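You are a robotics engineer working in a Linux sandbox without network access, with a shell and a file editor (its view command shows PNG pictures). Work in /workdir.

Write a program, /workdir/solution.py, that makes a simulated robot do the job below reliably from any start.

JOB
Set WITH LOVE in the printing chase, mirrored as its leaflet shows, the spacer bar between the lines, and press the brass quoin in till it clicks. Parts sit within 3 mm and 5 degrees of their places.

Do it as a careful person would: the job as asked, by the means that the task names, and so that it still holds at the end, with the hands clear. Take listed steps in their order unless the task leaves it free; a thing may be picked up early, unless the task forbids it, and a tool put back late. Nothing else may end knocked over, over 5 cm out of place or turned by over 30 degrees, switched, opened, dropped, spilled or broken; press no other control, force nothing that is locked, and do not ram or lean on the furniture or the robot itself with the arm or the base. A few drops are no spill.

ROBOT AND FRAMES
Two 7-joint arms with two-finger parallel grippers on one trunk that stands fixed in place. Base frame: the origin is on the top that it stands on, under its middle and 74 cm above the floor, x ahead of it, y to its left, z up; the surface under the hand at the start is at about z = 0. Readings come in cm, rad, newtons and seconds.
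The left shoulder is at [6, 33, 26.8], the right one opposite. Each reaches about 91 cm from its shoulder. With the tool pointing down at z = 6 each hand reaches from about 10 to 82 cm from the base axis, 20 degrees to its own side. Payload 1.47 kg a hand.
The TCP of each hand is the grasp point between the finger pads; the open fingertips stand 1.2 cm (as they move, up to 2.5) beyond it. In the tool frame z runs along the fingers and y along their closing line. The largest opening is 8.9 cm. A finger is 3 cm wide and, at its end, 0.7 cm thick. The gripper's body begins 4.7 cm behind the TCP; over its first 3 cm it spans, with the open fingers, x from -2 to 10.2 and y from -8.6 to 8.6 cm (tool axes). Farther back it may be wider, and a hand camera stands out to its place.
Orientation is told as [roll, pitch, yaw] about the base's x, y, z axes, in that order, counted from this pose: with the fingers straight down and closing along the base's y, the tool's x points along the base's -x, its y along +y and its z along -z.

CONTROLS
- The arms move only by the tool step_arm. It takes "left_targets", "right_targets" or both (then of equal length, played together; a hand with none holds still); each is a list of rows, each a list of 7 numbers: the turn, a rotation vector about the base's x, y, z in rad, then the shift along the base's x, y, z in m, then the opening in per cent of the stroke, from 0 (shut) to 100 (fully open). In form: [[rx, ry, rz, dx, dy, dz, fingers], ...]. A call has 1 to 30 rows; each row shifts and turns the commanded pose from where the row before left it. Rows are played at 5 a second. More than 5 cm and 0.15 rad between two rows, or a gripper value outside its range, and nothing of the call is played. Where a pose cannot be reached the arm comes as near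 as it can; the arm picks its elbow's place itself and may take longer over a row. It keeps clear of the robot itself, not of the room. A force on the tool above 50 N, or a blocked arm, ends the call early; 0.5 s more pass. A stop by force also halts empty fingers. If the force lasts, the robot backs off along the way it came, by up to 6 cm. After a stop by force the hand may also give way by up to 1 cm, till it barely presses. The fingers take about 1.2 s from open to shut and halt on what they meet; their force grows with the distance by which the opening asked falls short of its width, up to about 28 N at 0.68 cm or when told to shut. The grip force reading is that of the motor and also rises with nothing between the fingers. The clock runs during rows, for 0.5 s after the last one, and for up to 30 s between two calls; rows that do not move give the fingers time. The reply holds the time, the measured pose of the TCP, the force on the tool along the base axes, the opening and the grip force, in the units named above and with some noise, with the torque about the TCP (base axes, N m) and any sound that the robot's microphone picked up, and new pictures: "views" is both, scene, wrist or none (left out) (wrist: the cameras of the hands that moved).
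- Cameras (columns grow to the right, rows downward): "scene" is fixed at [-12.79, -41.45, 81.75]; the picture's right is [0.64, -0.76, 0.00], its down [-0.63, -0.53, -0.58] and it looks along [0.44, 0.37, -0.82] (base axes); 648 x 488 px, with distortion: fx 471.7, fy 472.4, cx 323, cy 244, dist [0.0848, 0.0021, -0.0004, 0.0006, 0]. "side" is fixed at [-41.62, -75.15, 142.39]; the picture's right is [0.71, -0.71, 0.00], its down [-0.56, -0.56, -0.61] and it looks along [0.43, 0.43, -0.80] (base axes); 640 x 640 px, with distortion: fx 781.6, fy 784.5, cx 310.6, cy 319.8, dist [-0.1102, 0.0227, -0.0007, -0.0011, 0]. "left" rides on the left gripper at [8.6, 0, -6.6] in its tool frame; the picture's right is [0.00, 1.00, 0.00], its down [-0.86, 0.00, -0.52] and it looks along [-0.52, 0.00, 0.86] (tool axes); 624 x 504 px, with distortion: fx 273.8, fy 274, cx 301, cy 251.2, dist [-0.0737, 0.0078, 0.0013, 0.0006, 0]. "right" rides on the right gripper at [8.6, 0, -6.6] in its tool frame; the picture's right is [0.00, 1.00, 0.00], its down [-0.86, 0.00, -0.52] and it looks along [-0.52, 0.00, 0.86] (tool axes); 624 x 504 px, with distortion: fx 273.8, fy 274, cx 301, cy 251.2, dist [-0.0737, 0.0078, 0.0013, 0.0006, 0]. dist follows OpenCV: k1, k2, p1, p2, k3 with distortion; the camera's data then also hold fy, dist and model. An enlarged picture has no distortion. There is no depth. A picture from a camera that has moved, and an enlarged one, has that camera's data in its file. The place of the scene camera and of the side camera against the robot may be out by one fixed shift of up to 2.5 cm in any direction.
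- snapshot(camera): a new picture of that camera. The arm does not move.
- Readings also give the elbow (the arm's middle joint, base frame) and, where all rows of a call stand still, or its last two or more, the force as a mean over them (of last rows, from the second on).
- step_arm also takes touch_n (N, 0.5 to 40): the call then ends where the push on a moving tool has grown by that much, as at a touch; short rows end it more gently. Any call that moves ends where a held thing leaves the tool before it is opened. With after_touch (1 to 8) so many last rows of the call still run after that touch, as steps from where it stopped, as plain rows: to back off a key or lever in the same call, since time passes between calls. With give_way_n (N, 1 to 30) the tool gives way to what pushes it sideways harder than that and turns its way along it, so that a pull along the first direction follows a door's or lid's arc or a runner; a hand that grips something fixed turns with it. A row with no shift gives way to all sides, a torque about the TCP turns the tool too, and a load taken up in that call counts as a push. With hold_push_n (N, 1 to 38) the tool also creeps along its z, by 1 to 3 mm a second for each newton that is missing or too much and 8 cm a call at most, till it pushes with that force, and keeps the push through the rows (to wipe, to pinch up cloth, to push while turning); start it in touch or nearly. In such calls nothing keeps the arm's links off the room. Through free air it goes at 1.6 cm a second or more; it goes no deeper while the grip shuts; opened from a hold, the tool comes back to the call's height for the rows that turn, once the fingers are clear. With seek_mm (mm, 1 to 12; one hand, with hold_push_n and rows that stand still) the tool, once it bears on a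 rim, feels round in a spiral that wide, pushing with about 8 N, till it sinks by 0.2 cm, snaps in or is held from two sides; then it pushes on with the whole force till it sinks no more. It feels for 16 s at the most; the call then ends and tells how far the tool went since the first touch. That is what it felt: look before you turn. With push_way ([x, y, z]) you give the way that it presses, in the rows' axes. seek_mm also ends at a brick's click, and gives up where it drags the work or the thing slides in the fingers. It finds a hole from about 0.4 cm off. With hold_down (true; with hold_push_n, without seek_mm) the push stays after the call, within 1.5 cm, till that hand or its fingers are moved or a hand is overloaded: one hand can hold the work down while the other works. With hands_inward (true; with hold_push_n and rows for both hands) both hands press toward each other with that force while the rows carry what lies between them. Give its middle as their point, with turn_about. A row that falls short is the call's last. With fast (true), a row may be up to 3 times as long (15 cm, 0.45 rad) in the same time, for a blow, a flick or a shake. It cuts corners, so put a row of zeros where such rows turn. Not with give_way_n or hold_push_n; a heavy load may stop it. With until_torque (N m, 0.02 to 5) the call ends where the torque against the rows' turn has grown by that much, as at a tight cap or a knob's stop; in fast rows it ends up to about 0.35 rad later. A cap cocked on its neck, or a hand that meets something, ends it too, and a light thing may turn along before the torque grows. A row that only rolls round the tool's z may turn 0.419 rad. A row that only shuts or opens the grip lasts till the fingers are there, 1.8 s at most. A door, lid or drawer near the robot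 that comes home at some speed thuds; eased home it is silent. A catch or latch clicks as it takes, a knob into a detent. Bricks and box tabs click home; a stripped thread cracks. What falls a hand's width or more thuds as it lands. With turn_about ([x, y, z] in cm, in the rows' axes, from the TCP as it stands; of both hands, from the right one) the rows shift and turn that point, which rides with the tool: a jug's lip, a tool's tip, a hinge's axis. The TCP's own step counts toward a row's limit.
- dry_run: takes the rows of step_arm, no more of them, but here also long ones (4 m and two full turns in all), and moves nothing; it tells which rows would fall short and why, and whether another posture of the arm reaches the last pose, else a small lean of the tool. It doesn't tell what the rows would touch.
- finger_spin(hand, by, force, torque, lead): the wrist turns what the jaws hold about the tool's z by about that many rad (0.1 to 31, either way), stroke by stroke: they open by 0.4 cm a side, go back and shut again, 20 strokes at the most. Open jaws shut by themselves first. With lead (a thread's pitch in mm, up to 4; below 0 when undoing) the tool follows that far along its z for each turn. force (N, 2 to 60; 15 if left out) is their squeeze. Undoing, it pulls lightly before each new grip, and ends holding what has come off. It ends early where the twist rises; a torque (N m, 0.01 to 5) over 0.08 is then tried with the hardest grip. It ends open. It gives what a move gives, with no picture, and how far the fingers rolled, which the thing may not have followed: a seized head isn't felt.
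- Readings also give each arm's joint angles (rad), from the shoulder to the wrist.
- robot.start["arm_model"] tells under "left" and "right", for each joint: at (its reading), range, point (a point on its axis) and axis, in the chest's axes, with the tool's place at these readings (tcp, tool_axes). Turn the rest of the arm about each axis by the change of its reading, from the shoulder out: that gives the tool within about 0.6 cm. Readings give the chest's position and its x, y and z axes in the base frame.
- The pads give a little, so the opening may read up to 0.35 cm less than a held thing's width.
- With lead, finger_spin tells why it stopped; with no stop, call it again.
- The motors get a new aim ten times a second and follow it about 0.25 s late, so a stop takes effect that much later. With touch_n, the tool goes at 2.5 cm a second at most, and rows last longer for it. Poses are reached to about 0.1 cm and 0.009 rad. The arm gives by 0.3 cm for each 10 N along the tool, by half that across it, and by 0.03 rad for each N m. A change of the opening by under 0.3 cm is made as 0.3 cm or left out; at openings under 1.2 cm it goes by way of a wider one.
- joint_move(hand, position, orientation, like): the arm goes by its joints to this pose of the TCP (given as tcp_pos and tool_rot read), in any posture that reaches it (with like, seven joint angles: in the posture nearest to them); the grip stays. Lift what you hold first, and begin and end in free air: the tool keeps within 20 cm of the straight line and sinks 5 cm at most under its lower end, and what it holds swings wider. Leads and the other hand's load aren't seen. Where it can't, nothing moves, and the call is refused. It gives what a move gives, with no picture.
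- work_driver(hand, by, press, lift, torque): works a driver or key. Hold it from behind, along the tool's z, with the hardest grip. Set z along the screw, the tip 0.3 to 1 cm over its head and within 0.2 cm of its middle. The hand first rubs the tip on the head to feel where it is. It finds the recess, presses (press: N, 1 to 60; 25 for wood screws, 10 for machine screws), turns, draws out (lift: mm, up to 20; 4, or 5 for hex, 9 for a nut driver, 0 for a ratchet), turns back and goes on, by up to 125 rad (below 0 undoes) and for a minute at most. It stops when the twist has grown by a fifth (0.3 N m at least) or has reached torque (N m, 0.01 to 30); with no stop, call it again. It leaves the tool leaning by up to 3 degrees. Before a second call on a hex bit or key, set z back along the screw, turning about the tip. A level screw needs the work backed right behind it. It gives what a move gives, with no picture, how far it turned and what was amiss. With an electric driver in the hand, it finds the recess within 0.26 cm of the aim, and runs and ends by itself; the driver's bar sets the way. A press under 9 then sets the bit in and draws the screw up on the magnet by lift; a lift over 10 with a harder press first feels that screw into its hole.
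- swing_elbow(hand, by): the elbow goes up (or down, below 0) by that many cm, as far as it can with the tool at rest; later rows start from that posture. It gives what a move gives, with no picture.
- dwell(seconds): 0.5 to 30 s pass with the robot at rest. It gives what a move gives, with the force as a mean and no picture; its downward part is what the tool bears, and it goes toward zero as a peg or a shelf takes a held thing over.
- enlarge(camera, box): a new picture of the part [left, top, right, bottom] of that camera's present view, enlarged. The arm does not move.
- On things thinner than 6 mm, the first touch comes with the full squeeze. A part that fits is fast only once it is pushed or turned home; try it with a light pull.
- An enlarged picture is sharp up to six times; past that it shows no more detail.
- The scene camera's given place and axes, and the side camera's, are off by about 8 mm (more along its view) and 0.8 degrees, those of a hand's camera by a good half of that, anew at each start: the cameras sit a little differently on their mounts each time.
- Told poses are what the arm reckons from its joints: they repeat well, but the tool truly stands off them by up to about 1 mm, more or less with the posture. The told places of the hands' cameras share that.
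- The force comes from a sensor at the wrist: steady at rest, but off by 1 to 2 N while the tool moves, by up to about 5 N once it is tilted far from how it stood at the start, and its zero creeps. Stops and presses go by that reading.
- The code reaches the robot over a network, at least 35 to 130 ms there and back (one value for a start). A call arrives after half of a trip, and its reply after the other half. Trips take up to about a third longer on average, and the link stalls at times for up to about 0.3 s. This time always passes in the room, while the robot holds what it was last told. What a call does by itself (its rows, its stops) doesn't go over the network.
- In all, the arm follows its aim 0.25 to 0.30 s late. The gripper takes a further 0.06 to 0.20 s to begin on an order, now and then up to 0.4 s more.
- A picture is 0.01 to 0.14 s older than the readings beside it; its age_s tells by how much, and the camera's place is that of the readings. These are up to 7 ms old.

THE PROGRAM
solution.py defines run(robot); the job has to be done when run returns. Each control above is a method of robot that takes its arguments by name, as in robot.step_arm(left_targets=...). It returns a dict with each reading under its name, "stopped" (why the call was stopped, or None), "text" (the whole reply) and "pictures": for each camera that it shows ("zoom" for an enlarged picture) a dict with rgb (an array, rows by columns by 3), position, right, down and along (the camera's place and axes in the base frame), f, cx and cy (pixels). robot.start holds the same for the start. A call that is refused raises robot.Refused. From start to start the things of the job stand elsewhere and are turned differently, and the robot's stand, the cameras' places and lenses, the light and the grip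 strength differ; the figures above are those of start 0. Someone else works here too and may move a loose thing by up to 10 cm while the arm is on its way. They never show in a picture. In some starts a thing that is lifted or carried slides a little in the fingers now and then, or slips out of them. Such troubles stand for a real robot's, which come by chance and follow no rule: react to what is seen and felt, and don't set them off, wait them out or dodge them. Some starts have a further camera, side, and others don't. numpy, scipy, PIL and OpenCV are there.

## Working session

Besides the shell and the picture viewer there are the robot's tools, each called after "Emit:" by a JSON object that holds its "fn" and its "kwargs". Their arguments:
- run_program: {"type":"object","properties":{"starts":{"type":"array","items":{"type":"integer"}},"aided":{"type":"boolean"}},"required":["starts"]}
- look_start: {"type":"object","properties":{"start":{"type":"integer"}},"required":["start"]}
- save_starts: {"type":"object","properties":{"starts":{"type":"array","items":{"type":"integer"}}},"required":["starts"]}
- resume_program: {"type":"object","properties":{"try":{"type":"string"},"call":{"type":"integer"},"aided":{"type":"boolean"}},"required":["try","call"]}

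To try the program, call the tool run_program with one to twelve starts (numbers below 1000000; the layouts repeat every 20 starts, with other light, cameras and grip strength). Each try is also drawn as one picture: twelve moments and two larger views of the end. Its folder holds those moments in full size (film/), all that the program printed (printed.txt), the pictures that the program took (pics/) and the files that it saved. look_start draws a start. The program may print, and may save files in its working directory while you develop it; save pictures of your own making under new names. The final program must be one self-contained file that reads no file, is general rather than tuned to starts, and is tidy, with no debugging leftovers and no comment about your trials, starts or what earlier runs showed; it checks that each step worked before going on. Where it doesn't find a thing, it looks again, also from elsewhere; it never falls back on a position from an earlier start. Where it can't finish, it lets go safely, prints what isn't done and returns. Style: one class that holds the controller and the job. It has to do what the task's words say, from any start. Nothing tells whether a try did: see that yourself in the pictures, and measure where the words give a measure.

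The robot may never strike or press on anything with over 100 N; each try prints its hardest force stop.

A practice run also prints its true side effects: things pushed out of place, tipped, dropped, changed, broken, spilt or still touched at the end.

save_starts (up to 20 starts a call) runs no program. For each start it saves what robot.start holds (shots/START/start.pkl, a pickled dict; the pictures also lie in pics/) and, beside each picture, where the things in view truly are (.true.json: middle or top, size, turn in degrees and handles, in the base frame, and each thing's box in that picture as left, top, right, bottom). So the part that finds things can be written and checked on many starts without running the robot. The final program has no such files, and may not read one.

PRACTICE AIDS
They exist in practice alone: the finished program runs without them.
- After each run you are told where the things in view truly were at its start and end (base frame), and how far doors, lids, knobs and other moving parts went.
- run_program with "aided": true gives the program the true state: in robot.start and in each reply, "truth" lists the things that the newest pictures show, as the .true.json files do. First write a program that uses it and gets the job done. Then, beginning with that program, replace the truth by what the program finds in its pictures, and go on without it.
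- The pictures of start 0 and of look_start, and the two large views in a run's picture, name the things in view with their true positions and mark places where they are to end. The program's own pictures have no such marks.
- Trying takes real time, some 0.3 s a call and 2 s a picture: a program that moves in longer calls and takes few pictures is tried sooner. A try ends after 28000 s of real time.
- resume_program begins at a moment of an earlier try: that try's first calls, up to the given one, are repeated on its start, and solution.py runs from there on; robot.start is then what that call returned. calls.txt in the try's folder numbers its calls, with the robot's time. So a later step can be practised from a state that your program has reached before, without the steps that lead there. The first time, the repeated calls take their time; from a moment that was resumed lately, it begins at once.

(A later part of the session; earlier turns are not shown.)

```bash
cd /workdir && cat src/a_geometry.py src/b_pictures.py
```

```text
"""Sets WITH LOVE in the printing chase and locks it with the quoin.

Lengths are in cm, angles in rad, poses are 4 x 4 matrices. The chase's frame has x to the
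right and y away from its name plate, with z measured from the table. A part's frame sits in
its middle and is parallel to the chase's when the part is in its place.
"""
from collections import Counter
from itertools import chain, combinations, islice, product
from types import SimpleNamespace as Record

import cv2
import numpy as np
from scipy.ndimage import gaussian_filter1d
from scipy.optimize import least_squares
from scipy.spatial.transform import Rotation

X, Y, Z = np.eye(3)
SIDE = {"left": 1, "right": -1}

# The chase and the board under it: half sizes and heights.
WELL = np.array([6.225, 4.09])
RIM = np.array([7.79, 5.65])
BED = np.array([9.0, 6.38])
BOARD = np.array([33.0, 12.0])
BOARD_MIDDLE = np.array([0.0, 2.0])
BOARD_Z, BED_Z, RIM_Z, TYPE_Z = 0.6, 1.3, 2.35, 3.63
NAME_PLATE = (-2.52, 2.52, -5.43, -4.41)
BRASS_STRIP = (-6.03, -4.93, -3.51, 3.51)
LEAFLET = (42.0, 31.0)

# The gripper, in the tool's frame.
STROKE = 8.89
FINGERS_DOWN = np.diag([-1.0, 1.0, -1.0])
CAMERA_PLACE = np.array([8.6, 0.0, -6.6])
CAMERA_AXES = np.array([[0, 1, 0], [-0.8556, 0, -0.5176], [-0.5176, 0, 0.8556]]).T


def turn(vector):
    return cv2.Rodrigues(np.asarray(vector, float))[0]


def turn_vector(matrix):
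    return Rotation.from_matrix(matrix[:3, :3]).as_rotvec()


def frame(place=(0, 0, 0), axes=np.eye(3)):
    pose = np.eye(4)
    pose[:3, :3], pose[:3, 3] = axes, place
    return pose


def inverse(pose):
    return frame(-pose[:3, :3].T @ pose[:3, 3], pose[:3, :3].T)


def carry(pose, points):
    return np.asarray(points, float) @ pose[:3, :3].T + pose[:3, 3]


def shifted(pose, by):
    return frame(pose[:3, 3] + by, pose[:3, :3])


def nudged(pose, step):
    """The pose shifted by step[:3] and turned about its own origin by step[3:]."""
    return frame(pose[:3, 3] + step[:3], turn(step[3:]) @ pose[:3, :3])


def difference(pose, other):
    """The step that nudges other into pose."""
    return np.r_[pose[:3, 3] - other[:3, 3], turn_vector(pose[:3, :3] @ other[:3, :3].T)]


def heading(pose):
    return np.arctan2(pose[1, 0], pose[0, 0])


def unit(vectors):
    return vectors / np.maximum(np.linalg.norm(vectors, axis=-1, keepdims=True), 1e-9)


def tool_axes(yaw, pitch=0.0):
    """Fingers down, then pitched (camera side up), then turned about the vertical."""
    return turn(yaw * Z) @ turn(pitch * Y) @ FINGERS_DOWN


def yaw_and_lean(tool):
    """Splits a tool's orientation into a turn about the vertical and a lean that follows it."""
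    up = -tool[:3, 2]
    lean = unit(np.cross(Z, up)) * np.arccos(np.clip(up[2], -1, 1))
    return heading(turn(-lean) @ tool[:3, :3] @ FINGERS_DOWN), lean


def box(pose, low, high):
    low, high = np.asarray(low, float), np.asarray(high, float)
    return pose @ frame((low + high) / 2), np.abs(high - low) / 2


def corners(solid):
    pose, half = solid
    return carry(pose, np.array(list(product((-1, 1), repeat=3))) * half)


def separation(boxes, others):
    """The gap from each box to each other one, below 0 where they overlap, and the way across it."""
    (a, half_a), (b, half_b) = (map(np.array, zip(*group)) for group in (boxes, others))
    shape = (len(a), len(b), 3, 3)
    axes_a = np.broadcast_to(a[:, None, :3, :3].swapaxes(2, 3), shape)
    axes_b = np.broadcast_to(b[None, :, :3, :3].swapaxes(2, 3), shape)
    crossed = np.cross(axes_a[:, :, :, None], axes_b[:, :, None]).reshape(*shape[:2], 9, 3)
    ways = unit(np.concatenate([axes_a, axes_b, crossed], axis=2))
    apart = ways @ (b[None, :, :3, 3] - a[:, None, :3, 3])[..., None]
    gaps = np.abs(apart[..., 0]) - (np.abs(ways @ axes_a.swapaxes(2, 3)) * half_a[:, None, None]).sum(-1)
    gaps -= (np.abs(ways @ axes_b.swapaxes(2, 3)) * half_b[None, :, None]).sum(-1)
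    gaps[np.linalg.norm(ways, axis=-1) < 0.5] = -np.inf
    return gaps.max(-1), np.take_along_axis(ways * np.sign(apart), gaps.argmax(-1)[..., None, None], 2)[:, :, 0]


def clearance(boxes, others):
    return separation(boxes, others)[0].min() if boxes and others else np.inf


def within(reach, solid, others):
    return [other for other, gap in zip(others, separation([solid], others)[0][0]) if gap < reach]


def in_front(eye, solid, others):
    """Those of the other boxes that may hide this one from the eye."""
    pose, half = solid
    return [other for other, way in zip(others, separation([solid], others)[1][0])
            if (eye - pose[:3, 3]) @ way > np.abs(way @ pose[:3, :3]) @ half]


def fingertip(opening):
    """How far the fingertips stand beyond the TCP; the fingers swing on 5.5 cm links."""
    return np.sqrt(5.5 ** 2 - (3.55 - (STROKE - opening) / 2) ** 2) - 3.0


def finger_boxes(tool, opening):
    """The pads and their backing."""
    tip, inner = fingertip(opening), opening / 2
    return [box(tool, (-width, side * inner, tip - 4.3), (width, side * (inner + depth), tip - short))
            for side in (-1, 1) for width, depth, short in ((1.55, 0.7, 0.0), (0.9, 1.25, 0.8))]


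def hand_boxes(tool, opening):
    """The knuckles, the gripper's body, the wrist, the camera and its bracket."""
    tip, span = fingertip(opening), opening / 2 + 4.3
    return [box(tool, low, high) for low, high in (
        ((-1.7, -span, -8.0), (1.7, span, tip - 4.2)), ((-2.0, -5.4, -13.0), (2.0, 5.4, -4.7)),
        ((-5.6, -4.6, -26.0), (4.6, 4.6, -7.7)), ((7.0, -1.7, -9.0), (10.4, 1.7, -4.7)),
        ((3.0, -1.2, -16.0), (10.0, 1.2, -8.0)))]


def chase_boxes(chase):
    """The bed and the four walls."""
    (well_x, well_y), (rim_x, rim_y) = WELL, RIM
    walls = [box(chase, (-rim_x, s * well_y, BED_Z), (rim_x, s * rim_y, RIM_Z)) for s in (-1, 1)]
    walls += [box(chase, (s * well_x, -rim_y, BED_Z), (s * rim_x, rim_y, RIM_Z)) for s in (-1, 1)]
    return [box(chase, (*-BED, BOARD_Z), (*BED, BED_Z))] + walls


def rectangle(left, right, near, far):
    return np.array([(left, near), (right, near), (right, far), (left, far)], float)


def centred(half):
    return rectangle(-half[0], half[0], -half[1], half[1])


def raised(outline, height):
    return np.c_[outline, np.full(len(outline), height)]


def along_outline(outline, spacing, margin):
    """Points along a counter-clockwise outline, with its direction and outward normal at each."""
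    points, ways = [], []
    for start, end in zip(outline, np.roll(outline, -1, axis=0)):
        length = np.linalg.norm(end - start)
        count = max(1, round((length - 2 * margin) / spacing))
        keep = min(margin / length, 0.5)
        shares = keep + (1 - 2 * keep) * (np.arange(count) + 0.5) / count
        points.append(start + shares[:, None] * (end - start))
        ways.append(np.tile((end - start) / length, (count, 1)))
    ways = raised(np.vstack(ways), 0.0)
    return np.vstack(points), ways, np.cross(ways, Z)


# ---------------------------------------------------------------- pictures

def project(view, points):
    local = carry(inverse(view.pose), points)
    return local[..., :2] / np.maximum(local[..., 2:], 0.3) * view.f + view.centre


def on_level(view, pixels, height):
    """Where the rays through these pixels meet a level plane."""
    flat = (np.asarray(pixels, float) - view.centre) / view.f
    rays = np.concatenate([flat, np.ones_like(flat[..., :1])], axis=-1) @ view.pose[:3, :3].T
    return view.pose[:3, 3] + rays * (height - view.pose[2, 3]) / np.minimum(rays[..., 2:], -1e-3)


def sample(image, pixels):
    """The image's values at these pixels, zero outside it."""
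    where = np.float32(pixels).reshape(len(pixels), -1, 2)
    values = cv2.remap(image, where, None, cv2.INTER_LINEAR)
    return values.reshape(pixels.shape[:-1] + image.shape[2:])


def paint(image, pixels, value):
    cv2.fillPoly(image, [np.int32(np.round(pixels * 8))], value, shift=3)


def open_view(view, boxes):
    """1 where none of these boxes fills the picture, else 0."""
    free = np.ones(view.rgb.shape[:2], np.float32)
    border = np.float32(rectangle(-2, free.shape[1] + 2, -2, free.shape[0] + 2))
    for solid in boxes:
        points = corners(solid)
        depths = carry(inverse(view.pose), points)[:, 2] - 1.5
        cuts = [points[i] + (points[k] - points[i]) * depths[i] / (depths[i] - depths[k])
                for i, k in combinations(range(8), 2) if depths[i] * depths[k] < 0]
        if cuts or depths[0] > 0:
            hull = cv2.convexHull(np.float32(project(view, [*points[depths > 0], *cuts])))
            area, shown = cv2.intersectConvexConvex(hull, border)
            if area > 0:
                paint(free, shown[:, 0], 0)
    return free


def tints(rgb):
    """Redness and yellowness, as log ratios that don't depend on the brightness."""
    logs = np.log(cv2.GaussianBlur(np.float32(rgb), (0, 0), 0.7) + 8)
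    return logs[..., :2] - logs[..., 1:]


def cross_sections(view, image, points, ways, outward, offsets):
    """The image across each edge point, from inside to outside, with the pixels and normals."""
    pixels = project(view, points)
    tangents = unit(project(view, points + 0.01 * ways) - pixels)
    normals = tangents[:, ::-1] * (1, -1)
    normals *= np.where(((project(view, points + 0.01 * outward) - pixels) * normals).sum(1) < 0, -1, 1)[:, None]
    across = pixels[:, None] + offsets[:, None] * normals[:, None]
    return sum(sample(image, across + k * tangents[:, None]) for k in (-1.5, 0, 1.5)) / 3, pixels, normals


def peaks(curves, offsets):
    """Place and height of each curve's top; the height is 0 where the top is at an end."""
    rows, best = np.arange(len(curves)), curves.argmax(1)
    middle = np.clip(best, 1, curves.shape[1] - 2)
    before, top, after = (curves[rows, middle + k] for k in (-1, 0, 1))
    fine = np.clip((after - before) / np.maximum(2 * (2 * top - before - after), 1e-9), -0.5, 0.5)
    return offsets[middle] + fine * (offsets[1] - offsets[0]), np.where(best == middle, top, 0)


def settle(pose, sightings, prior, spread, scatter):
    """Moves a pose till its edge points lie on the edges seen.

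    A sighting is (view, points in the pose's frame, pixels seen, normals). spread tells how far
    the pose may stray from prior, scatter (cm) from where on an edge counts as a wrong one.
    Gives the pose and each point's miss in cm.
    """
    for _ in range(4):
        slopes, misses = [], []
        for view, points, seen, normals in sightings:
            world = carry(pose, points)
            local = carry(inverse(view.pose), world)
            flat = local[:, :2] / local[:, 2:]
            way = np.c_[normals, -(normals * flat).sum(1)] @ view.pose[:3, :3].T
            slopes.append(np.c_[way, np.cross(world - pose[:3, 3], way)])
            misses.append((((seen - view.centre) / view.f - flat) * normals).sum(1) * local[:, 2])
        slopes, misses = np.vstack(slopes), np.concatenate(misses)
        weights = 1 / (1 + (misses / scatter) ** 2) ** 2 / (3 * scatter) ** 2
        hold = np.diag(1 / np.square(spread)) if np.ndim(spread) == 1 else spread
        step = np.linalg.solve(slopes.T @ (slopes * weights[:, None]) + hold,
                               slopes.T @ (weights * misses) + hold @ difference(prior, pose))
        pose = nudged(pose, step)
    return pose, misses - slopes @ step


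# ---------------------------------------------------------------- the chase in a picture

def spot_chase(view, near, span, yaws):
    """The pose within span of a point that looks most like the chase, and how well it does."""
    scale, pad = 5, 12
    ticks = np.arange(-(span + pad) * scale, (span + pad) * scale + 1) / scale
    plan = np.stack([*np.meshgrid(ticks + near[0], ticks + near[1]), np.full((len(ticks),) * 2, RIM_Z)], -1)
    pixels = project(view, plan)
    light = np.log(cv2.blur(np.float32(view.rgb).mean(2), (3, 3)) + 20)
    tint = tints(view.rgb)
    image = sample(np.dstack([light, tint[..., 1] - 0.5 * tint[..., 0]]), pixels)
    free = sample(open_view(view, view.fingers), pixels) > 0.99
    image[~free] = np.median(image[free], axis=0)
    eye = view.pose[:3, 3]

    def drawn(outline, height, yaw):
        points = raised(outline, height) @ turn(yaw * Z).T + np.r_[near[:2], 0]
        points += (eye - points) * (RIM_Z - height) / (eye[2] - height)
        return np.float32((points[:, :2] - near[:2] + pad) * scale)

    best = (-1.0, None)
    for yaw in yaws:
        pattern = np.zeros((2 * pad * scale + 1,) * 2 + (2,), np.float32)
        rim, well = ([drawn(centred(half), z, yaw) for z in (BED_Z, RIM_Z)] for half in (RIM, WELL))
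        paint(pattern, drawn(centred(BED), BED_Z, yaw), (0.5, 0))
        paint(pattern, cv2.convexHull(np.vstack(rim))[:, 0], (-0.5, 0))
        paint(pattern, cv2.intersectConvexConvex(*well)[1][:, 0], (0.7, 0))
        paint(pattern, drawn(rectangle(*BRASS_STRIP), BED_Z, yaw), (0.3, 0.8))
        paint(pattern, drawn(rectangle(*NAME_PLATE), RIM_Z, yaw), (0.4, 0.7))
        _, score, _, where = cv2.minMaxLoc(cv2.matchTemplate(image, pattern, cv2.TM_CCOEFF_NORMED))
        if score > best[0]:
            best = (score, frame([*(np.array(where) / scale - span + near[:2]), 0], turn(yaw * Z)))
    return best[::-1]


def chase_edges(eye):
    """The chase's edges that show from a point in its frame, and how the picture changes across them."""
    edges = []
    for name, outline, height in (("well", centred(WELL), RIM_Z), ("rim", centred(RIM), RIM_Z),
                                  ("bed", centred(BED), BED_Z - 0.04), ("plate", rectangle(*NAME_PLATE), RIM_Z + 0.05),
                                  ("strip", rectangle(*BRASS_STRIP), BED_Z + 0.01)):
        flat, ways, outward = along_outline(outline, 0.25, 0.2)
        points = raised(flat, height)
        facing = ((eye - points) * outward).sum(1) / (eye[2] - height)
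        at_rim, at_bed = (np.abs(points + (eye - points) * (z - height) / (eye[2] - height))[:, :2]
                          for z in (RIM_Z, BED_Z))
        change = np.tile({"plate": (0.0, -1.0), "strip": (0.0, -1.0), "bed": (-1.0, 0.0)}.get(name, (1.0, 0.0)),
                         (len(points), 1))
        if name == "well":
            change[facing > 0] *= -1
            shows = (facing > 0) | (facing < -0.2)
        elif name == "rim":
            shows = (facing < 0) & (at_bed < BED - 0.2).all(1)
        elif name == "bed":
            shows = (at_rim > RIM + 0.2).any(1)
        else:
            shows = (at_rim < WELL - 0.15).all(1) | (name == "plate")
        edges.append([item[shows] for item in (points, ways, outward, change)])
    return [np.vstack(items) for items in zip(*edges)]


def fit_chase(view, chase, spread, hidden_by=(), reaches=(0.45, 0.25, 0.12, 0.08)):
    """The chase's pose from its edges in one picture, and the share of them that was found."""
    rgb = np.float32(view.rgb)
    image = np.dstack([rgb.mean(2), rgb[..., :2].mean(2) - rgb[..., 2], open_view(view, view.fingers + list(hidden_by))])
    prior, share = chase, 0.0
    for reach in reaches:
        points, ways, outward, change = chase_edges(carry(inverse(chase), view.pose[:3, 3]))
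        scale = view.f / np.linalg.norm(view.pose[:3, 3] - carry(chase, RIM_Z * Z))
        offsets = np.linspace(-1, 1, 25) * max(reach * scale, 3.0)
        axes = chase[:3, :3].T
        cuts, pixels, normals = cross_sections(view, image, carry(chase, points), ways @ axes, outward @ axes, offsets)
        rise = gaussian_filter1d((cuts[..., :2] * change[:, None]).sum(2), max(1.0, 0.8 / (offsets[1] - offsets[0])),
                                 axis=1, order=1, mode="nearest") / (offsets[1] - offsets[0])
        found, strength = peaks(rise, offsets)
        free = cuts[..., 2].min(1) > 0.99
        good = free & (strength > 2.0)
        if good.sum() < 30:
            return prior, 0.0
        seen = pixels + found[:, None] * normals
        chase, misses = settle(chase, [(view, points[good], seen[good], normals[good])], prior, spread, reach / 2.5)
        share = (np.abs(misses) < 0.05).sum() / free.sum()
    return chase, share


def find_chase(view, near, span, yaws, contents=()):
    """The chase's pose in a picture that shows most of it, or None. contents are boxes in its frame."""
    rough, _ = spot_chase(view, near, span, yaws)
    for offset in product((0, -0.6, 0.6), repeat=2):
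        start = shifted(rough, [*offset, 0])
        chase, share = fit_chase(view, start, np.repeat([1.0, 0.03], 3), [(start @ pose, half) for pose, half in contents])
        if share > 0.82:
            return chase
    return None


def board_colour(view, chase):
    """The colour that this camera gives the board, round the chase."""
    flat = np.vstack([along_outline(centred(BED + margin), 0.3, 0)[0] for margin in (1.5, 2.5, 3.5)])
    pixels = project(view, carry(chase, raised(flat, BOARD_Z)))
    return np.median(sample(view.rgb, pixels)[sample(open_view(view, view.fingers), pixels) > 0.99], axis=0)


def solve_mount(sights):
    """How a hand camera truly sits on its mount, and where the chase is for that hand.

    A sight is (the camera's told pose, the chase's pose in the camera's frame).
    """
    first = sights[0][0] @ sights[0][1]

    def unpack(values):
        return frame(values[:3], turn(values[3:6])), frame([*values[6:8], 0], turn(values[8] * Z))

    def misses(values):
        mount, chase = unpack(values)
        each = [difference(told @ mount @ seen, chase) / np.repeat([0.05, 0.003], 3) for told, seen in sights]
        return np.r_[np.ravel(each), values[:3] / 0.5, values[3:6] / 0.01]

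    start = np.r_[np.zeros(6), first[:2, 3], heading(first)]
    result = least_squares(misses, start, loss="soft_l1", f_scale=2.0)
    return (*unpack(result.x), np.median(np.abs(result.fun)))


# ---------------------------------------------------------------- the leaflet in two pictures

def matched_points(first, second):
    """The places of the details that two pictures have in common."""
    sift = cv2.SIFT_create(contrastThreshold=0.02)
    (keys, marks), (other_keys, other_marks) = (
        sift.detectAndCompute(cv2.cvtColor(view.rgb, cv2.COLOR_RGB2GRAY), np.uint8(open_view(view, view.fingers)))
        for view in (first, second))
    if min(len(keys), len(other_keys)) < 2:
        return np.zeros((0, 3))
    pairs = [best for best, rival in cv2.BFMatcher().knnMatch(marks, other_marks, 2) if best.distance < 0.8 * rival.distance]
    pixels = np.reshape([(keys[pair.queryIdx].pt, other_keys[pair.trainIdx].pt) for pair in pairs], (-1, 2, 2))
    one, other = (unit(np.c_[(pixels[:, k] - view.centre) / view.f, np.ones(len(pixels))]) @ view.pose[:3, :3].T
                  for k, view in enumerate((first, second)))
    baseline, normal = second.pose[:3, 3] - first.pose[:3, 3], np.cross(one, other)
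    lengths = (np.cross(baseline, other) * normal).sum(1) / np.maximum((normal ** 2).sum(1), 1e-9)
    meet = (np.abs(unit(normal) @ baseline) < 0.25) & (lengths > 15) & (lengths < 70)
    return (first.pose[:3, 3] + lengths[:, None] * one)[meet]


def find_leaflet(first, second):
    """The leaflet's sheet as a box, from the plane that its print lies in; None if there is none."""
    points = matched_points(first, second)
    points = points[points[:, 2] > 2.5]
    if len(points) < 25:
        return None
    trios = points[np.random.default_rng(0).integers(len(points), size=(400, 3))]
    normals = unit(np.cross(trios[:, 1] - trios[:, 0], trios[:, 2] - trios[:, 0]))
    near = np.abs(((points - trios[:, :1]) * normals[:, None]).sum(2)) < 0.3
    points = points[near[np.argmax(near.sum(1) * (np.abs(np.abs(normals[:, 2]) - 0.5) < 0.3))]]
    if len(points) < 25:
        return None
    middle = points.mean(0)
    front = np.linalg.svd(points - middle, full_matrices=False)[2][2]
    front *= np.sign(front[2])
    right = unit(np.cross(Z, front))
    up = np.cross(front, right)
    sheet = frame(middle - up * middle[2] / up[2], np.c_[right, up, front])
    along = (points - middle) @ right
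    slack = max(1.0, LEAFLET[0] - np.ptp(along))
    return box(sheet, (along.min() - slack, 0, -0.4), (along.max() + slack, LEAFLET[1], 0.1))
```

```bash
cd /workdir && cat src/c_parts.py src/d_grips.py; ls runs | tail -30
```

```text
# ---------------------------------------------------------------- the parts

WOOD, INK, BROWN, BRASS = 1, 2, 3, 4
# Redness and yellowness against the board's green; material 0 is the background.
TINTS = np.array([(0.0, 0.0, 0), (0.1, 0.0, 0), (0.24, 0.27, WOOD), (0.05, 0.24, WOOD), (0.2, -0.3, INK),
                  (0.45, 0.16, BROWN), (0.2, 0.65, BRASS)], np.float32)
RELIEF = 0.25
BEVEL = 0.012
LINE_PITCH = 0.4


def arc(half_width, half_height, y, start, end):
    angles = np.radians(np.linspace(start, end, abs(end - start) // 15 + 1))
    return list(zip(half_width * np.cos(angles), y + half_height * np.sin(angles)))


def mirrored(half):
    return half + [(-x, y) for x, y in half[::-1] if x > 1e-6]


def make_shape(size, material, outline=None):
    """A block; a letter has its glyph raised on top of it."""
    half = np.array(size) / 2
    shape = Record(half=half, low=-half, high=half, material=material, outline=None, anchor=np.zeros(3))
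    if outline:
        shape.outline, shape.high = np.array(outline), half - RELIEF * Z
        shape.stencil = np.zeros((250, 250), np.uint8)
        paint(shape.stencil, (shape.outline + 2.5) * 50 - 0.5, 1)
        shape.anchor = np.r_[(np.argwhere(shape.stencil).mean(0)[::-1] + 0.5) / 50 - 2.5, half[2] - RELIEF / 2]
    return shape


def make_letter(width, outline):
    return make_shape((width, 3.23, 2.33), WOOD, outline)


SHAPES = {
    "W": make_letter(4.02, mirrored([(0, 0.37), (0.5, -1.465), (1.08, -1.465), (1.86, 1.465), (1.29, 1.465),
                                    (0.78, -0.42), (0.29, 1.465)])),
    "I": make_letter(1.41, mirrored([(0.275, -1.465), (0.275, 1.465)])),
    "T": make_letter(2.66, mirrored([(0.275, -1.465), (0.275, 0.92), (1.19, 0.92), (1.19, 1.465)])),
    "H": make_letter(2.77, mirrored([(0.69, -0.275), (0.69, -1.465), (1.24, -1.465), (1.24, 1.465), (0.69, 1.465),
                                     (0.69, 0.275)])),
    "L": make_letter(2.31, [(-1.02, -1.465), (1.02, -1.465), (1.02, 1.465), (0.47, 1.465), (0.47, -0.92), (-1.02, -0.92)]),
    "O": make_letter(3.06, arc(1.39, 1.465, 0, 0, 360) + arc(0.84, 0.92, 0, 360, 0)),
    "V": make_letter(2.97, mirrored([(0.3, -1.465), (1.34, 1.465), (0.76, 1.465), (0, -0.68)])),
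    "E": make_letter(2.52, [(-1.11, -1.465), (1.11, -1.465), (1.11, 1.465), (-1.11, 1.465), (-1.11, 0.92), (0.56, 0.92),
                           (0.56, 0.275), (-0.8, 0.275), (-0.8, -0.275), (0.56, -0.275), (0.56, -0.92), (-1.11, -0.92)]),
    "U": make_letter(2.87, mirrored(arc(1.29, 1.215, -0.25, -90, 0) + [(1.29, 1.465), (0.74, 1.465)]
                                    + arc(0.73, 0.655, -0.25, 0, -90))),
    "Y": make_letter(3.19, mirrored([(0.275, -1.465), (0.275, -0.09), (1.46, 1.465), (0.79, 1.465), (0, 0.44)])),
    "spacer": make_shape((10.82, 1.6, 1.4), BROWN),
    "quoin": make_shape((1.36, 7.86, 2.0), BRASS),
}
LETTERS = [name for name, shape in SHAPES.items() if shape.outline is not None]
RESTS = [turn(np.pi / 2 * np.array(axis)) for axis in ((0, 0, 0), X, -X, Y, -Y, 2 * Y)]
LOOSE = np.array([1.0, 1.0, 0.6, 0.3, 0.3, 0.3])
SEATED = np.array([1.0, 1.0, 1e-3, 1e-4, 1e-4, 0.3])


def block(part, margin=0.0):
    return part.pose, SHAPES[part.name].half + margin


def materials(rgb, white):
    """Each pixel's material, and the warmth of its colour."""
    tint = tints(np.float32(rgb) * np.float32(90 / white))
    nearest = np.argmin([cv2.magnitude(tint[..., 0] - red, tint[..., 1] - yellow) for red, yellow, _ in TINTS], axis=0)
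    return np.uint8(TINTS[:, 2])[nearest], tint @ np.float32([0.5, 1.0])


def as_shown(shape, labels):
    """Dull or glaring brass has the colour of wood, and deep wood that of brass."""
    return labels if shape.material == BROWN else np.where((labels == WOOD) | (labels == BRASS), shape.material, labels)


def appearance(shape, poses, eye, rays):
    """The material that each ray meets first, for each of these poses of a part."""
    axes = np.float32(poses[:, :3, :3].swapaxes(1, 2))
    origins = axes @ np.float32(eye - poses[:, :3, 3])[..., None]
    steps = axes @ np.float32(rays.T) + np.float32(1e-7)
    one, other = ((np.float32(limit)[:, None] - origins) / steps for limit in (shape.low, shape.high))
    enter = np.minimum(one, other).max(1)
    enter[enter > np.maximum(one, other).min(1)] = np.inf
    shown = np.uint8(np.isfinite(enter)) * np.uint8(shape.material)
    if shape.outline is not None:
        for height in np.float32(shape.half[2] - RELIEF * np.array([0.0, 0.45, 0.9])):
            length = (height - origins[:, 2]) / steps[:, 2]
            cells = np.clip((origins[:, :2] + length[:, None] * steps[:, :2] + 2.5) * 50, 0, 249).astype(np.int16)
            shown[(shape.stencil[cells[:, 1], cells[:, 0]] > 0) & (length < enter)] = INK
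    return shown


def patch(view, free, point, radius, step):
    """Rays step apart through a disc round a point, with the material seen; -1 where it is hidden."""
    eye = view.pose[:3, 3]
    across = unit(np.cross(point - eye, view.pose[:3, 1]))
    ticks = np.arange(-radius, radius + step / 2, step)
    grid = np.array(np.meshgrid(ticks, ticks)).reshape(2, -1).T
    targets = point + grid[np.hypot(*grid.T) <= radius] @ [across, unit(np.cross(point - eye, across))]
    columns, rows = np.round(project(view, targets)).astype(int).T
    inside = (rows >= 0) & (rows < free.shape[0]) & (columns >= 0) & (columns < free.shape[1])
    rows, columns = rows * inside, columns * inside
    return unit(targets - eye), np.where(inside & (free[rows, columns] > 0), np.int8(view.labels[rows, columns]), -1)


def gain(shown, seen):
    """How much of the picture a part explains, less what it gets wrong; the glyph counts double."""
    worth = np.where(shown == seen, 1, -1) * np.where((shown == INK) | (seen == INK), 2, 1)
    return (worth * ((shown > 0) & (seen >= 0))).sum(-1)


def areas(view, free, shape, pose, step=0.06):
    """The gain, then in square cm: the part, what shows of it, what of that is right, and the same two for the glyph."""
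    rays, seen = patch(view, free, pose[:3, 3], np.linalg.norm(shape.half) + 0.3, step)
    shown, seen = appearance(shape, pose[None], view.pose[:3, 3], rays)[0], as_shown(shape, seen)
    shows = (shown > 0) & (seen >= 0)
    inked, right = shows & ((shown == INK) | (seen == INK)), shows & (shown == seen)
    nearness = (20 / np.linalg.norm(pose[:3, 3] - view.pose[:3, 3])) ** 2
    return np.r_[gain(shown, seen) * nearness, np.sum([shown > 0, shows, right, inked, inked & right], axis=1)] * step ** 2


def facing(view, pose):
    """The cosine of the angle at which the camera sees a part's top."""
    return unit(view.pose[:3, 3] - pose[:3, 3]) @ pose[:3, 2]


def shows_lines(view, free, pose):
    """Whether the quoin's grip lines show on the face that this pose has for its top."""
    along = np.arange(-2.5, 2.5, 0.05) * LINE_PITCH
    points = np.stack(np.meshgrid([-0.3, 0, 0.3], along, SHAPES["quoin"].half[2]), -1)[:, :, 0]
    pixels = project(view, carry(pose, points))
    light = np.log(sample(np.float32(view.rgb), pixels).mean(1) + 8)
    ripple = np.abs(np.exp(2j * np.pi * along / LINE_PITCH) @ light).max() / len(along)
    return facing(view, pose) > 0.25 and sample(free, pixels).min() > 0.99 and ripple > 0.04


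def part_edges(shape, eye):
    """The edges that show from a point in the part's frame: 0 outline, 1 crease, 2 glyph."""
    edges = []
    for axis, signs in product(range(3), product((-1, 1), repeat=2)):
        way, others = np.eye(3)[axis], [k for k in range(3) if k != axis]
        normals = np.eye(3)[others] * np.array(signs)[:, None]
        corner = np.where(normals.sum(0) > 0, shape.high, shape.low) * (1 - way)
        fronts = normals @ unit(eye - corner)
        if fronts.max() > 0 and not 0 < fronts.min() < 0.2:
            spots = np.arange(shape.low[axis] + 0.25, shape.high[axis] - 0.2, 0.15)
            edges += [(*corner + spot * way - BEVEL * normals.sum(0), *way, *normals.sum(0), fronts.min() > 0)
                      for spot in spots]
    if shape.outline is not None and unit(eye - shape.half * Z)[2] > 0.2:
        flat, ways, outward = along_outline(shape.outline, 0.12, 0.1)
        heights = shape.half[2] - RELIEF * (((eye[:2] - flat) * outward[:, :2]).sum(1) > 0)
        edges += list(np.c_[flat, heights, ways, outward, np.full(len(flat), 2)])
    edges = np.array(edges)
    return edges[:, :3], edges[:, 3:6], edges[:, 6:9], edges[:, 9].astype(int)


def sight_part(view, free, shape, pose, reach):
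    """Looks for a part's edges within reach of where this pose has them.

    Gives the sighting, and how many points of the glyph's edge were found and looked for.
    Glare pales the colours, so a step in warmth counts as well as a change of material.
    """
    eye, axes = view.pose[:3, 3], pose[:3, :3].T
    points, ways, outward, kinds = part_edges(shape, carry(inverse(pose), eye))
    world = carry(pose, points)
    flank = unit(np.cross(ways @ axes, world - eye))
    flank *= np.where((flank * (outward @ axes)).sum(1) < 0, -1, 1)[:, None]
    scale = view.f / np.linalg.norm(eye - pose[:3, 3])
    lag = int(np.clip(0.06 * scale, 2, 5))
    offsets = np.arange(-round(max(reach * scale, 2)) - lag, round(max(reach * scale, 2)) + lag + 1.0)
    labels = as_shown(shape, view.labels)
    layers = np.float32(np.dstack([labels == shape.material, labels == INK, view.warmth, free]))
    cuts, pixels, normals = cross_sections(view, layers, world, ways @ axes, flank, offsets)
    colours = cross_sections(view, np.float32(view.rgb), world, ways @ axes, flank, offsets)[0]
    steep = np.linalg.norm(gaussian_filter1d(colours, 1.0, axis=1, order=1, mode="nearest"), axis=2)[:, lag:-lag]
    body, ink, warmth, shows = np.moveaxis(cuts[:, :-2 * lag], 2, 0)
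    body_out, ink_out, warmth_out, shows_out = np.moveaxis(cuts[:, 2 * lag:], 2, 0)
    warmer, cooler = (np.clip(sign * (warmth - warmth_out) / 0.06 - 1.3, 0, 1) for sign in (1, -1))
    gates = [np.maximum(body, warmer * (1 - ink)) * (1 - body_out - ink_out), body * body_out,
             np.maximum(ink, cooler * (1 - body)) * (1 - ink_out)]
    shows = np.minimum(shows, shows_out) > 0.99
    curves = np.sqrt(steep * np.maximum(np.choose(kinds[:, None], gates), 0) * shows)
    found, strength = peaks(curves * (1 - 0.3 * (offsets[lag:-lag] / offsets[-lag - 1]) ** 2), offsets[lag:-lag])
    good = strength > np.where(kinds == 1, 2.0, 1.4)
    glyph = (kinds == 2) & shows.all(1)
    return (view, points[good], (pixels + found[:, None] * normals)[good], normals[good]), (sum(glyph & good), sum(glyph))


def fit_part(sights, name, pose, spread=LOOSE):
    """Fits a part to some pictures, each with its free pixels, and tells how well that went.

    found: it is there. sure: its glyph or its grip lines show, so its name and its top are known.
    match: how many of its edge points lie on edges.
    """
    shape, prior, misses = SHAPES[name], pose, np.zeros(0)
    for reach in (0.5, 0.35, 0.25, 0.15, 0.08):
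        sightings, tallies = zip(*(sight_part(view, free, shape, pose, reach) for view, free in sights))
        if sum(len(sighting[1]) for sighting in sightings) < 12:
            break
        pose, misses = settle(pose, sightings, prior, spread, reach / 2.5)
    traced, glyph = np.sum(tallies, axis=0)
    score, whole, shows, right, inked, inked_right = sum(areas(view, free, shape, pose) for view, free in sights)
    coloured = right > 0.82 * shows and inked_right >= 0.75 * inked - 0.25 * len(sights)
    found = shows > 0.25 * whole and (coloured or traced > max(30, 0.85 * glyph) and right > 0.4 * shows)
    if name == "spacer":
        sure = True
        score *= 1.04 if abs(pose[2, 2]) > 0.9 else 1.0
    elif name == "quoin":
        sure = any(shows_lines(view, free, pose) for view, free in sights)
        score *= 1.3 if sure else 1.0 - 0.02 * sum(facing(view, pose) > 0.25 for view, _ in sights)
    else:
        sure = inked_right > 0.8 and any(facing(view, pose) > 0.5 for view, _ in sights)
    return Record(name=name, pose=pose, score=score, match=np.sum(np.abs(misses) < 0.03), share=shows / max(whole, 1e-3),
                  found=found, sure=found and sure)


def upward(pose):
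    """The axis of a part that points most nearly up, in its own frame."""
    axis = np.abs(pose[2, :3]).argmax()
    return np.eye(3)[axis] * np.sign(pose[2, axis])


def seated(sights, part, level, obstacles):
    """A part that lies about flat on this level is fitted again as resting there, which is more exact."""
    up, way = upward(part.pose), part.pose[:3, 3] - sights[0][0].pose[:3, 3]
    drop = part.pose[2, 3] - level - np.abs(up) @ SHAPES[part.name].half
    lean = np.cross(part.pose[:3, :3] @ up, Z)
    if drop > 0.03 * np.linalg.norm(way) or np.linalg.norm(lean) > 0.3:
        return part
    fit = fit_part(sights, part.name, nudged(part.pose, np.r_[-way * drop / way[2], lean]), SEATED)
    as_good = fit.score > 0.9 * part.score if np.linalg.norm(lean) < 0.08 else fit.match > 0.7 * part.match
    return fit if fit.found and as_good and clearance([block(fit)], obstacles) > -0.4 else part


def best_fit(sights, options, obstacles):
    """Fits the most promising of some (gain, name, pose) and gives the best; it should rest on something."""
    fits = [fit_part(sights, name, pose) for _, name, pose in sorted(options, key=lambda option: -option[0])[:10]]
    return max(fits, key=lambda part: part.score * np.interp(abs(clearance([block(part)], obstacles)), (0.2, 1.2), (1, 0.88)))


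def look_alikes(sights, part):
    """Every (gain, name, pose) that would fill about the same space as this part."""
    size, options = SHAPES[part.name].half, []
    for name, rest, quarter in product(LETTERS if part.name in LETTERS else [part.name], RESTS, range(4)):
        axes = turn(quarter * np.pi / 2 * Z) @ rest
        alike = np.abs(np.abs(axes) @ SHAPES[name].half - size).max() < 0.35
        if alike and (name in LETTERS or axes.diagonal()[size.argmax()] > 0.5):
            pose = part.pose @ frame(axes=axes)
            options.append((sum(areas(view, free, SHAPES[name], pose, 0.1)[0] for view, free in sights), name, pose))
    return options


def patches(view, mask, new, least):
    """The middle pixel, the place and the radius of each patch of the mask that has least square cm of new pixels."""
    mask = cv2.morphologyEx(np.uint8(mask), cv2.MORPH_CLOSE, np.ones((3, 3), np.uint8))
    count, numbers, stats, middles = cv2.connectedComponentsWithStats(mask)
    for (_, _, width, height, _), pixel, area in zip(stats[1:], middles[1:], np.bincount(numbers[new], minlength=count)[1:]):
        point = on_level(view, pixel, 1.8)
        scale = view.f / carry(inverse(view.pose), point)[2]
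        if area > least * scale ** 2:
            yield pixel, point, np.hypot(width, height) / 2 / scale


def guesses(view, free, names, pixel, by_glyph, grounds):
    """Likely (gain, name, pose) for a part whose middle or glyph shows at this pixel."""
    return [(each, name, pose) for name, ground in product(names, grounds)
            for each, pose in zip(*likely_poses(view, free, name, pixel, by_glyph, ground))]


def likely_poses(view, free, name, pixel, by_glyph, ground):
    """The gain and the best pose for each way in which a part may lie: flat, propped up or wedged on an edge."""
    shape, eye = SHAPES[name], view.pose[:3, 3]
    rests = RESTS + [turn(0.35 * turn(angle * Z) @ X) for angle in np.radians(np.arange(0, 360, 60)) if by_glyph]
    rests += [turn(0.9 * axis) for axis in (X, -X, Y, -Y) if by_glyph]
    if shape.outline is None:
        along, across = (X, Y) if name == "spacer" else (Y, X)
        rests = [turn(slope * across) @ turn(roll * along) for slope, roll in product((0, 0.2, -0.2, np.pi / 2), (0, np.pi / 2))]
    yaws = np.arange(0, 360, 15) if shape.outline is not None else np.arange(0, 180, 4)
    axes = np.array([turn(yaw * Z) @ rest for rest in rests for yaw in np.radians(yaws)])
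    anchors = axes @ (shape.anchor * by_glyph)
    heights = ground + np.abs(axes[:, 2]) @ shape.half + anchors[:, 2]
    poses = np.tile(np.eye(4), (len(axes), 1, 1))
    poses[:, :3, :3], poses[:, :3, 3] = axes, on_level(view, pixel, heights[:, None]) - anchors
    rays, seen = patch(view, free, on_level(view, pixel, 2.5), max(3.4, shape.half.max() + 1.2), 0.22)

    def best_of_each(poses):
        gains = gain(appearance(shape, poses, eye, rays), as_shown(shape, seen)).reshape(len(rests), -1)
        return gains.max(1), poses.reshape(len(rests), -1, 4, 4)[np.arange(len(rests)), gains.argmax(1)]

    shifts = [(x, y, 0) for x, y in product((0, -0.4, 0.4, -0.8, 0.8), repeat=2)]
    return best_of_each(np.array([shifted(pose, shift) for pose in best_of_each(poses)[1] for shift in shifts]))


# ---------------------------------------------------------------- places and grips

LINES = ("WITH", "LOVE")
ORDER = [*LINES[0], "spacer", *LINES[1], "quoin"]
HALF_TURN = frame(axes=turn(np.pi * Z))
REVERSIBLE = ("I", "H", "O", "spacer", "quoin")
GRAZE = 0.1  # the fingers may come this much nearer to the table and the board than to other things
TABLE = box(np.eye(4), (-8, -100, -2), (90, 100, -GRAZE))
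BOARD_LEVEL = box(np.eye(4), (-50, -50, -2), (50, 50, BOARD_Z - GRAZE))
CARRY_Z = 8.6
HOVER = 3.2
ROOMY = 0.15
MOVE, TIP, RIGHT, SET = range(4)


def lay_out():
    """Each part's place in the chase. Mirrored lines run from the right wall to the left."""
    middles = {"spacer": (WELL[0] - 0.08 - SHAPES["spacer"].half[0], 0.03), "quoin": (-5.45, 0.0)}
    for line, y in zip(LINES, (2.46, -2.41)):
        edge = WELL[0]
        for name in line:
            middles[name] = (edge - 0.01 - SHAPES[name].half[0], y)
            edge = middles[name][0] - SHAPES[name].half[0]
    return {name: frame((x, y, BED_Z + SHAPES[name].half[2])) for name, (x, y) in middles.items()}


PLACES = lay_out()


def twins(name):
    """The turns that leave a part looking the same."""
    turns = [np.eye(4), HALF_TURN][:1 + (name in REVERSIBLE)]
    return turns + [frame(axes=RESTS[5]) @ each for each in turns if name == "spacer"]


def misplacement(name, pose):
    """How far (cm, rad) a pose in the chase's frame is off the part's place."""
    steps = [difference(pose @ twin, PLACES[name]) for twin in twins(name)]
    step = min(steps, key=lambda step: np.linalg.norm(step[3:]))
    return np.linalg.norm(step[:3]), np.linalg.norm(step[3:])


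def way_in(name, in_slot):
    """The shift from its place at which a part starts down, and each leg's axis and end.

    Parts come down clear of their neighbours and slide up to them. To get into a narrow slot, a part
    feels for the top of the wall on one side of it and then for the taller parts on the other side.
    The spacer stops short by the room for a finger and is pushed up afterward.
    """
    if name == "spacer":
        return (-0.3, -1.9, HOVER), [(Z, 0.15), (X, 0.0), (Y, -1.6), (Z, -0.1)]
    if name == "quoin":
        return (-0.4, 0.0, HOVER), [(Z, 0.9), (X, 0.25), (Z, -0.1)]
    toward = Y if name in LINES[0] else -Y
    if in_slot:
        return (-0.4 * X + 0.35 * toward + HOVER * Z), [(Z, 0.9), (-toward, 0.2), (Z, 0.15), (X, 0.15), (Z, -0.1)]
    return (-0.4, -0.35, HOVER), [(Z, 0.15), (Y, 0.1), (X, 0.15), (Z, -0.1)]


def grip_pose(half, closing, down, pitch, offset, depth):
    """The tool in a part's frame, with its fingertips depth beyond the part's middle."""
    axes = turn(pitch * closing) @ np.c_[np.cross(closing, down), closing, down]
    return frame(axes @ (offset, 0, depth - fingertip(2 * np.abs(closing) @ half)), axes)


def grip_width(name, grip):
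    return 2 * SHAPES[name].half[np.abs(grip[:3, 1]).argmax()]


def hold_quality(name, grip):
    """The area of a pad that lies on the part, less for a hold far off its middle."""
    flat = np.array(list(product(np.arange(-1.45, 1.5, 0.1), np.arange(-2.95, 0, 0.1) + fingertip(grip_width(name, grip)))))
    pad = np.c_[flat[:, 0], np.zeros(len(flat)), flat[:, 1]]
    points, shape = carry(grip, pad), SHAPES[name]
    touching = points[((points > shape.low) & (points < shape.high)).all(1)]
    return len(touching) * 0.01 / (1 + 0.5 * np.sum(touching.mean(0) ** 2)) if len(touching) else 0.0


def setting_grips(name):
    """Grips that keep the fingertips over the walls and the spacer, and off the neighbour to the right."""
    half = SHAPES[name].half
    tips = 1.75 if name == "spacer" else 2.85 if name in LINES[1] else 2.55
    most = half[0] - 1.85 if name not in (LINES[0][0], LINES[1][0]) else half[0] + 1.1
    asides = [x for x in (min(most, 0.0), -0.5, 0.5, -1.0, 1.0) if x <= most]
    if name == "spacer":
        asides = [0.0, -1.0, 1.0, -2.0, 2.0]
    return [grip_pose(half, sign * Y, -Z, 0.0, sign * -aside, PLACES[name][2, 3] - tips)
            for sign, aside in product((1, -1), asides)]


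def free_grips(part, pitches):
    """Grips from above, square on a part however it lies, or pitched about the closing line."""
    half, down = SHAPES[part.name].half, -upward(part.pose)
    offsets = (0, -1.2, 1.2, -2.4, 2.4) if part.name == "spacer" else (0, -0.55, 0.55, -0.8, 0.8, -1.2, 1.2)
    return [grip_pose(half, sign * np.eye(3)[axis], down, pitch, offset, depth)
            for axis in range(3) if not down[axis] and half[axis] < 4.1
            for sign, pitch, offset, depth in product((1, -1), pitches, offsets, (0.4, 0.1, -0.15, -0.35))]


def backed(tool, by):
    """The tool drawn up as straight as it can go in the plane of its pads."""
    return shifted(tool, by * unit(Z - tool[2, 1] * tool[:3, 1]))


def room(tool, opening, obstacles):
    """The least gap round the fingers as they come down to this pose; the hand's bulk needs more."""
    tools = [backed(tool, by) for by in (0, 1.5, 5)]
    return min(clearance([each for at in tools for each in finger_boxes(at, opening)], obstacles),
               clearance([each for at in tools for each in hand_boxes(at, opening)], obstacles) - 0.1)


def best_opening(tool, width, obstacles):
    """The opening that leaves most room on both sides of the fingers, and the least room, open or shut."""
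    best = (-np.inf, 0.0)
    for opening in np.minimum(width + np.array([1.6, 1.0, 0.6]), STROKE):
        if best[0] < (opening - width) / 2:
            best = max(best, (min(room(tool, opening, obstacles), (opening - width) / 2), opening))
    return best[1], min(best[0], clearance(finger_boxes(tool, width - 0.2), obstacles))


def release_height(tool, width, obstacles):
    """How far short of this pose the hand has to stop for the fingers to stay clear."""
    for height in np.arange(0, 1.2, 0.05):
        if min(room(shifted(tool, height * Z), min(width + extra, STROKE), obstacles) for extra in (0, 0.5)) > 0.04:
            return height
    return np.inf


def resting(name, grip, up, spot, yaw):
    """A held part's pose on the board with this axis of it upward, and the tool at this yaw."""
    axes = tool_axes(yaw, np.arctan2(up @ grip[:3, 0], -up @ grip[:3, 2])) @ grip[:3, :3].T
    return frame((*spot[:2], BOARD_Z + np.abs(up) @ SHAPES[name].half), axes)


def turns_to_go(name, up):
    """The quarter turns till a part has its top up. The spacer is too long to be held by its ends."""
    return np.abs(up) @ (1, 2, 0) if name == "spacer" else 1 - up[2]


def takings(part, obstacles, aims):
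    """Ways to take a part, best first, each with its aim.

    SET goes to the chase. The others go to a free spot on the board: RIGHT turns the top up,
    TIP is the first of two such quarter turns and MOVE only gets the part into the open.
    """
    name, up = part.name, upward(part.pose)
    choices = []
    if SET in aims and part.sure:
        choices += [(SET, twin @ grip, twin) for twin in twins(name) if (part.pose @ twin)[2, 2] > 0.8
                    for grip in setting_grips(name)]
    if RIGHT in aims:
        for grip in free_grips(part, (-0.42, 1.15)):
            new_up = np.round(np.cross(grip[:3, 1], up)) * np.sign(up @ grip[:3, 0])
            if turns_to_go(name, new_up) < turns_to_go(name, up):
                choices.append((TIP if turns_to_go(name, new_up) else RIGHT, grip, new_up))
    if MOVE in aims:
        choices += [(MOVE, grip, up) for grip in free_grips(part, (0, -0.3, 0.35, -0.5, 0.7, 1.1))]
    near, options = within(22, block(part), obstacles), []
    for aim, grip, setting in choices:
        width, quality = grip_width(name, grip), hold_quality(name, grip)
        if quality > 0.3:
            opening, gap = best_opening(part.pose @ grip, width, near)
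            if aim != SET:
                gap = min(gap, room(resting(name, grip, setting, (0, 0), 0) @ grip, width, [BOARD_LEVEL]))
            merit = min(gap, 0.5) + 0.1 * min(quality, 2.0) + 0.1 * abs((part.pose @ grip)[2, 2])
            kind = (aim, *np.round(grip[:3, :3], 1).flat, *np.ravel(setting))
            options.append(Record(aim=aim, grip=grip, setting=setting, opening=opening, gap=gap, merit=merit, kind=kind))
    return sorted(options, key=lambda option: (-min(option.gap, ROOMY), -option.aim, -option.merit))
016_start421
016_start423
016_start424
016_start426
017_start423
018_start426
018_start427
018_start435
018_start437
019_start427
020_start502
020_start504
020_start507
020_start508
020_start509
020_start510
020_start511
020_start515
020_start517
020_start519
021_start1
022_start510
023_start440
023_start443
023_start445
023_start452
023_start453
023_start454
023_start456
023_start458
```

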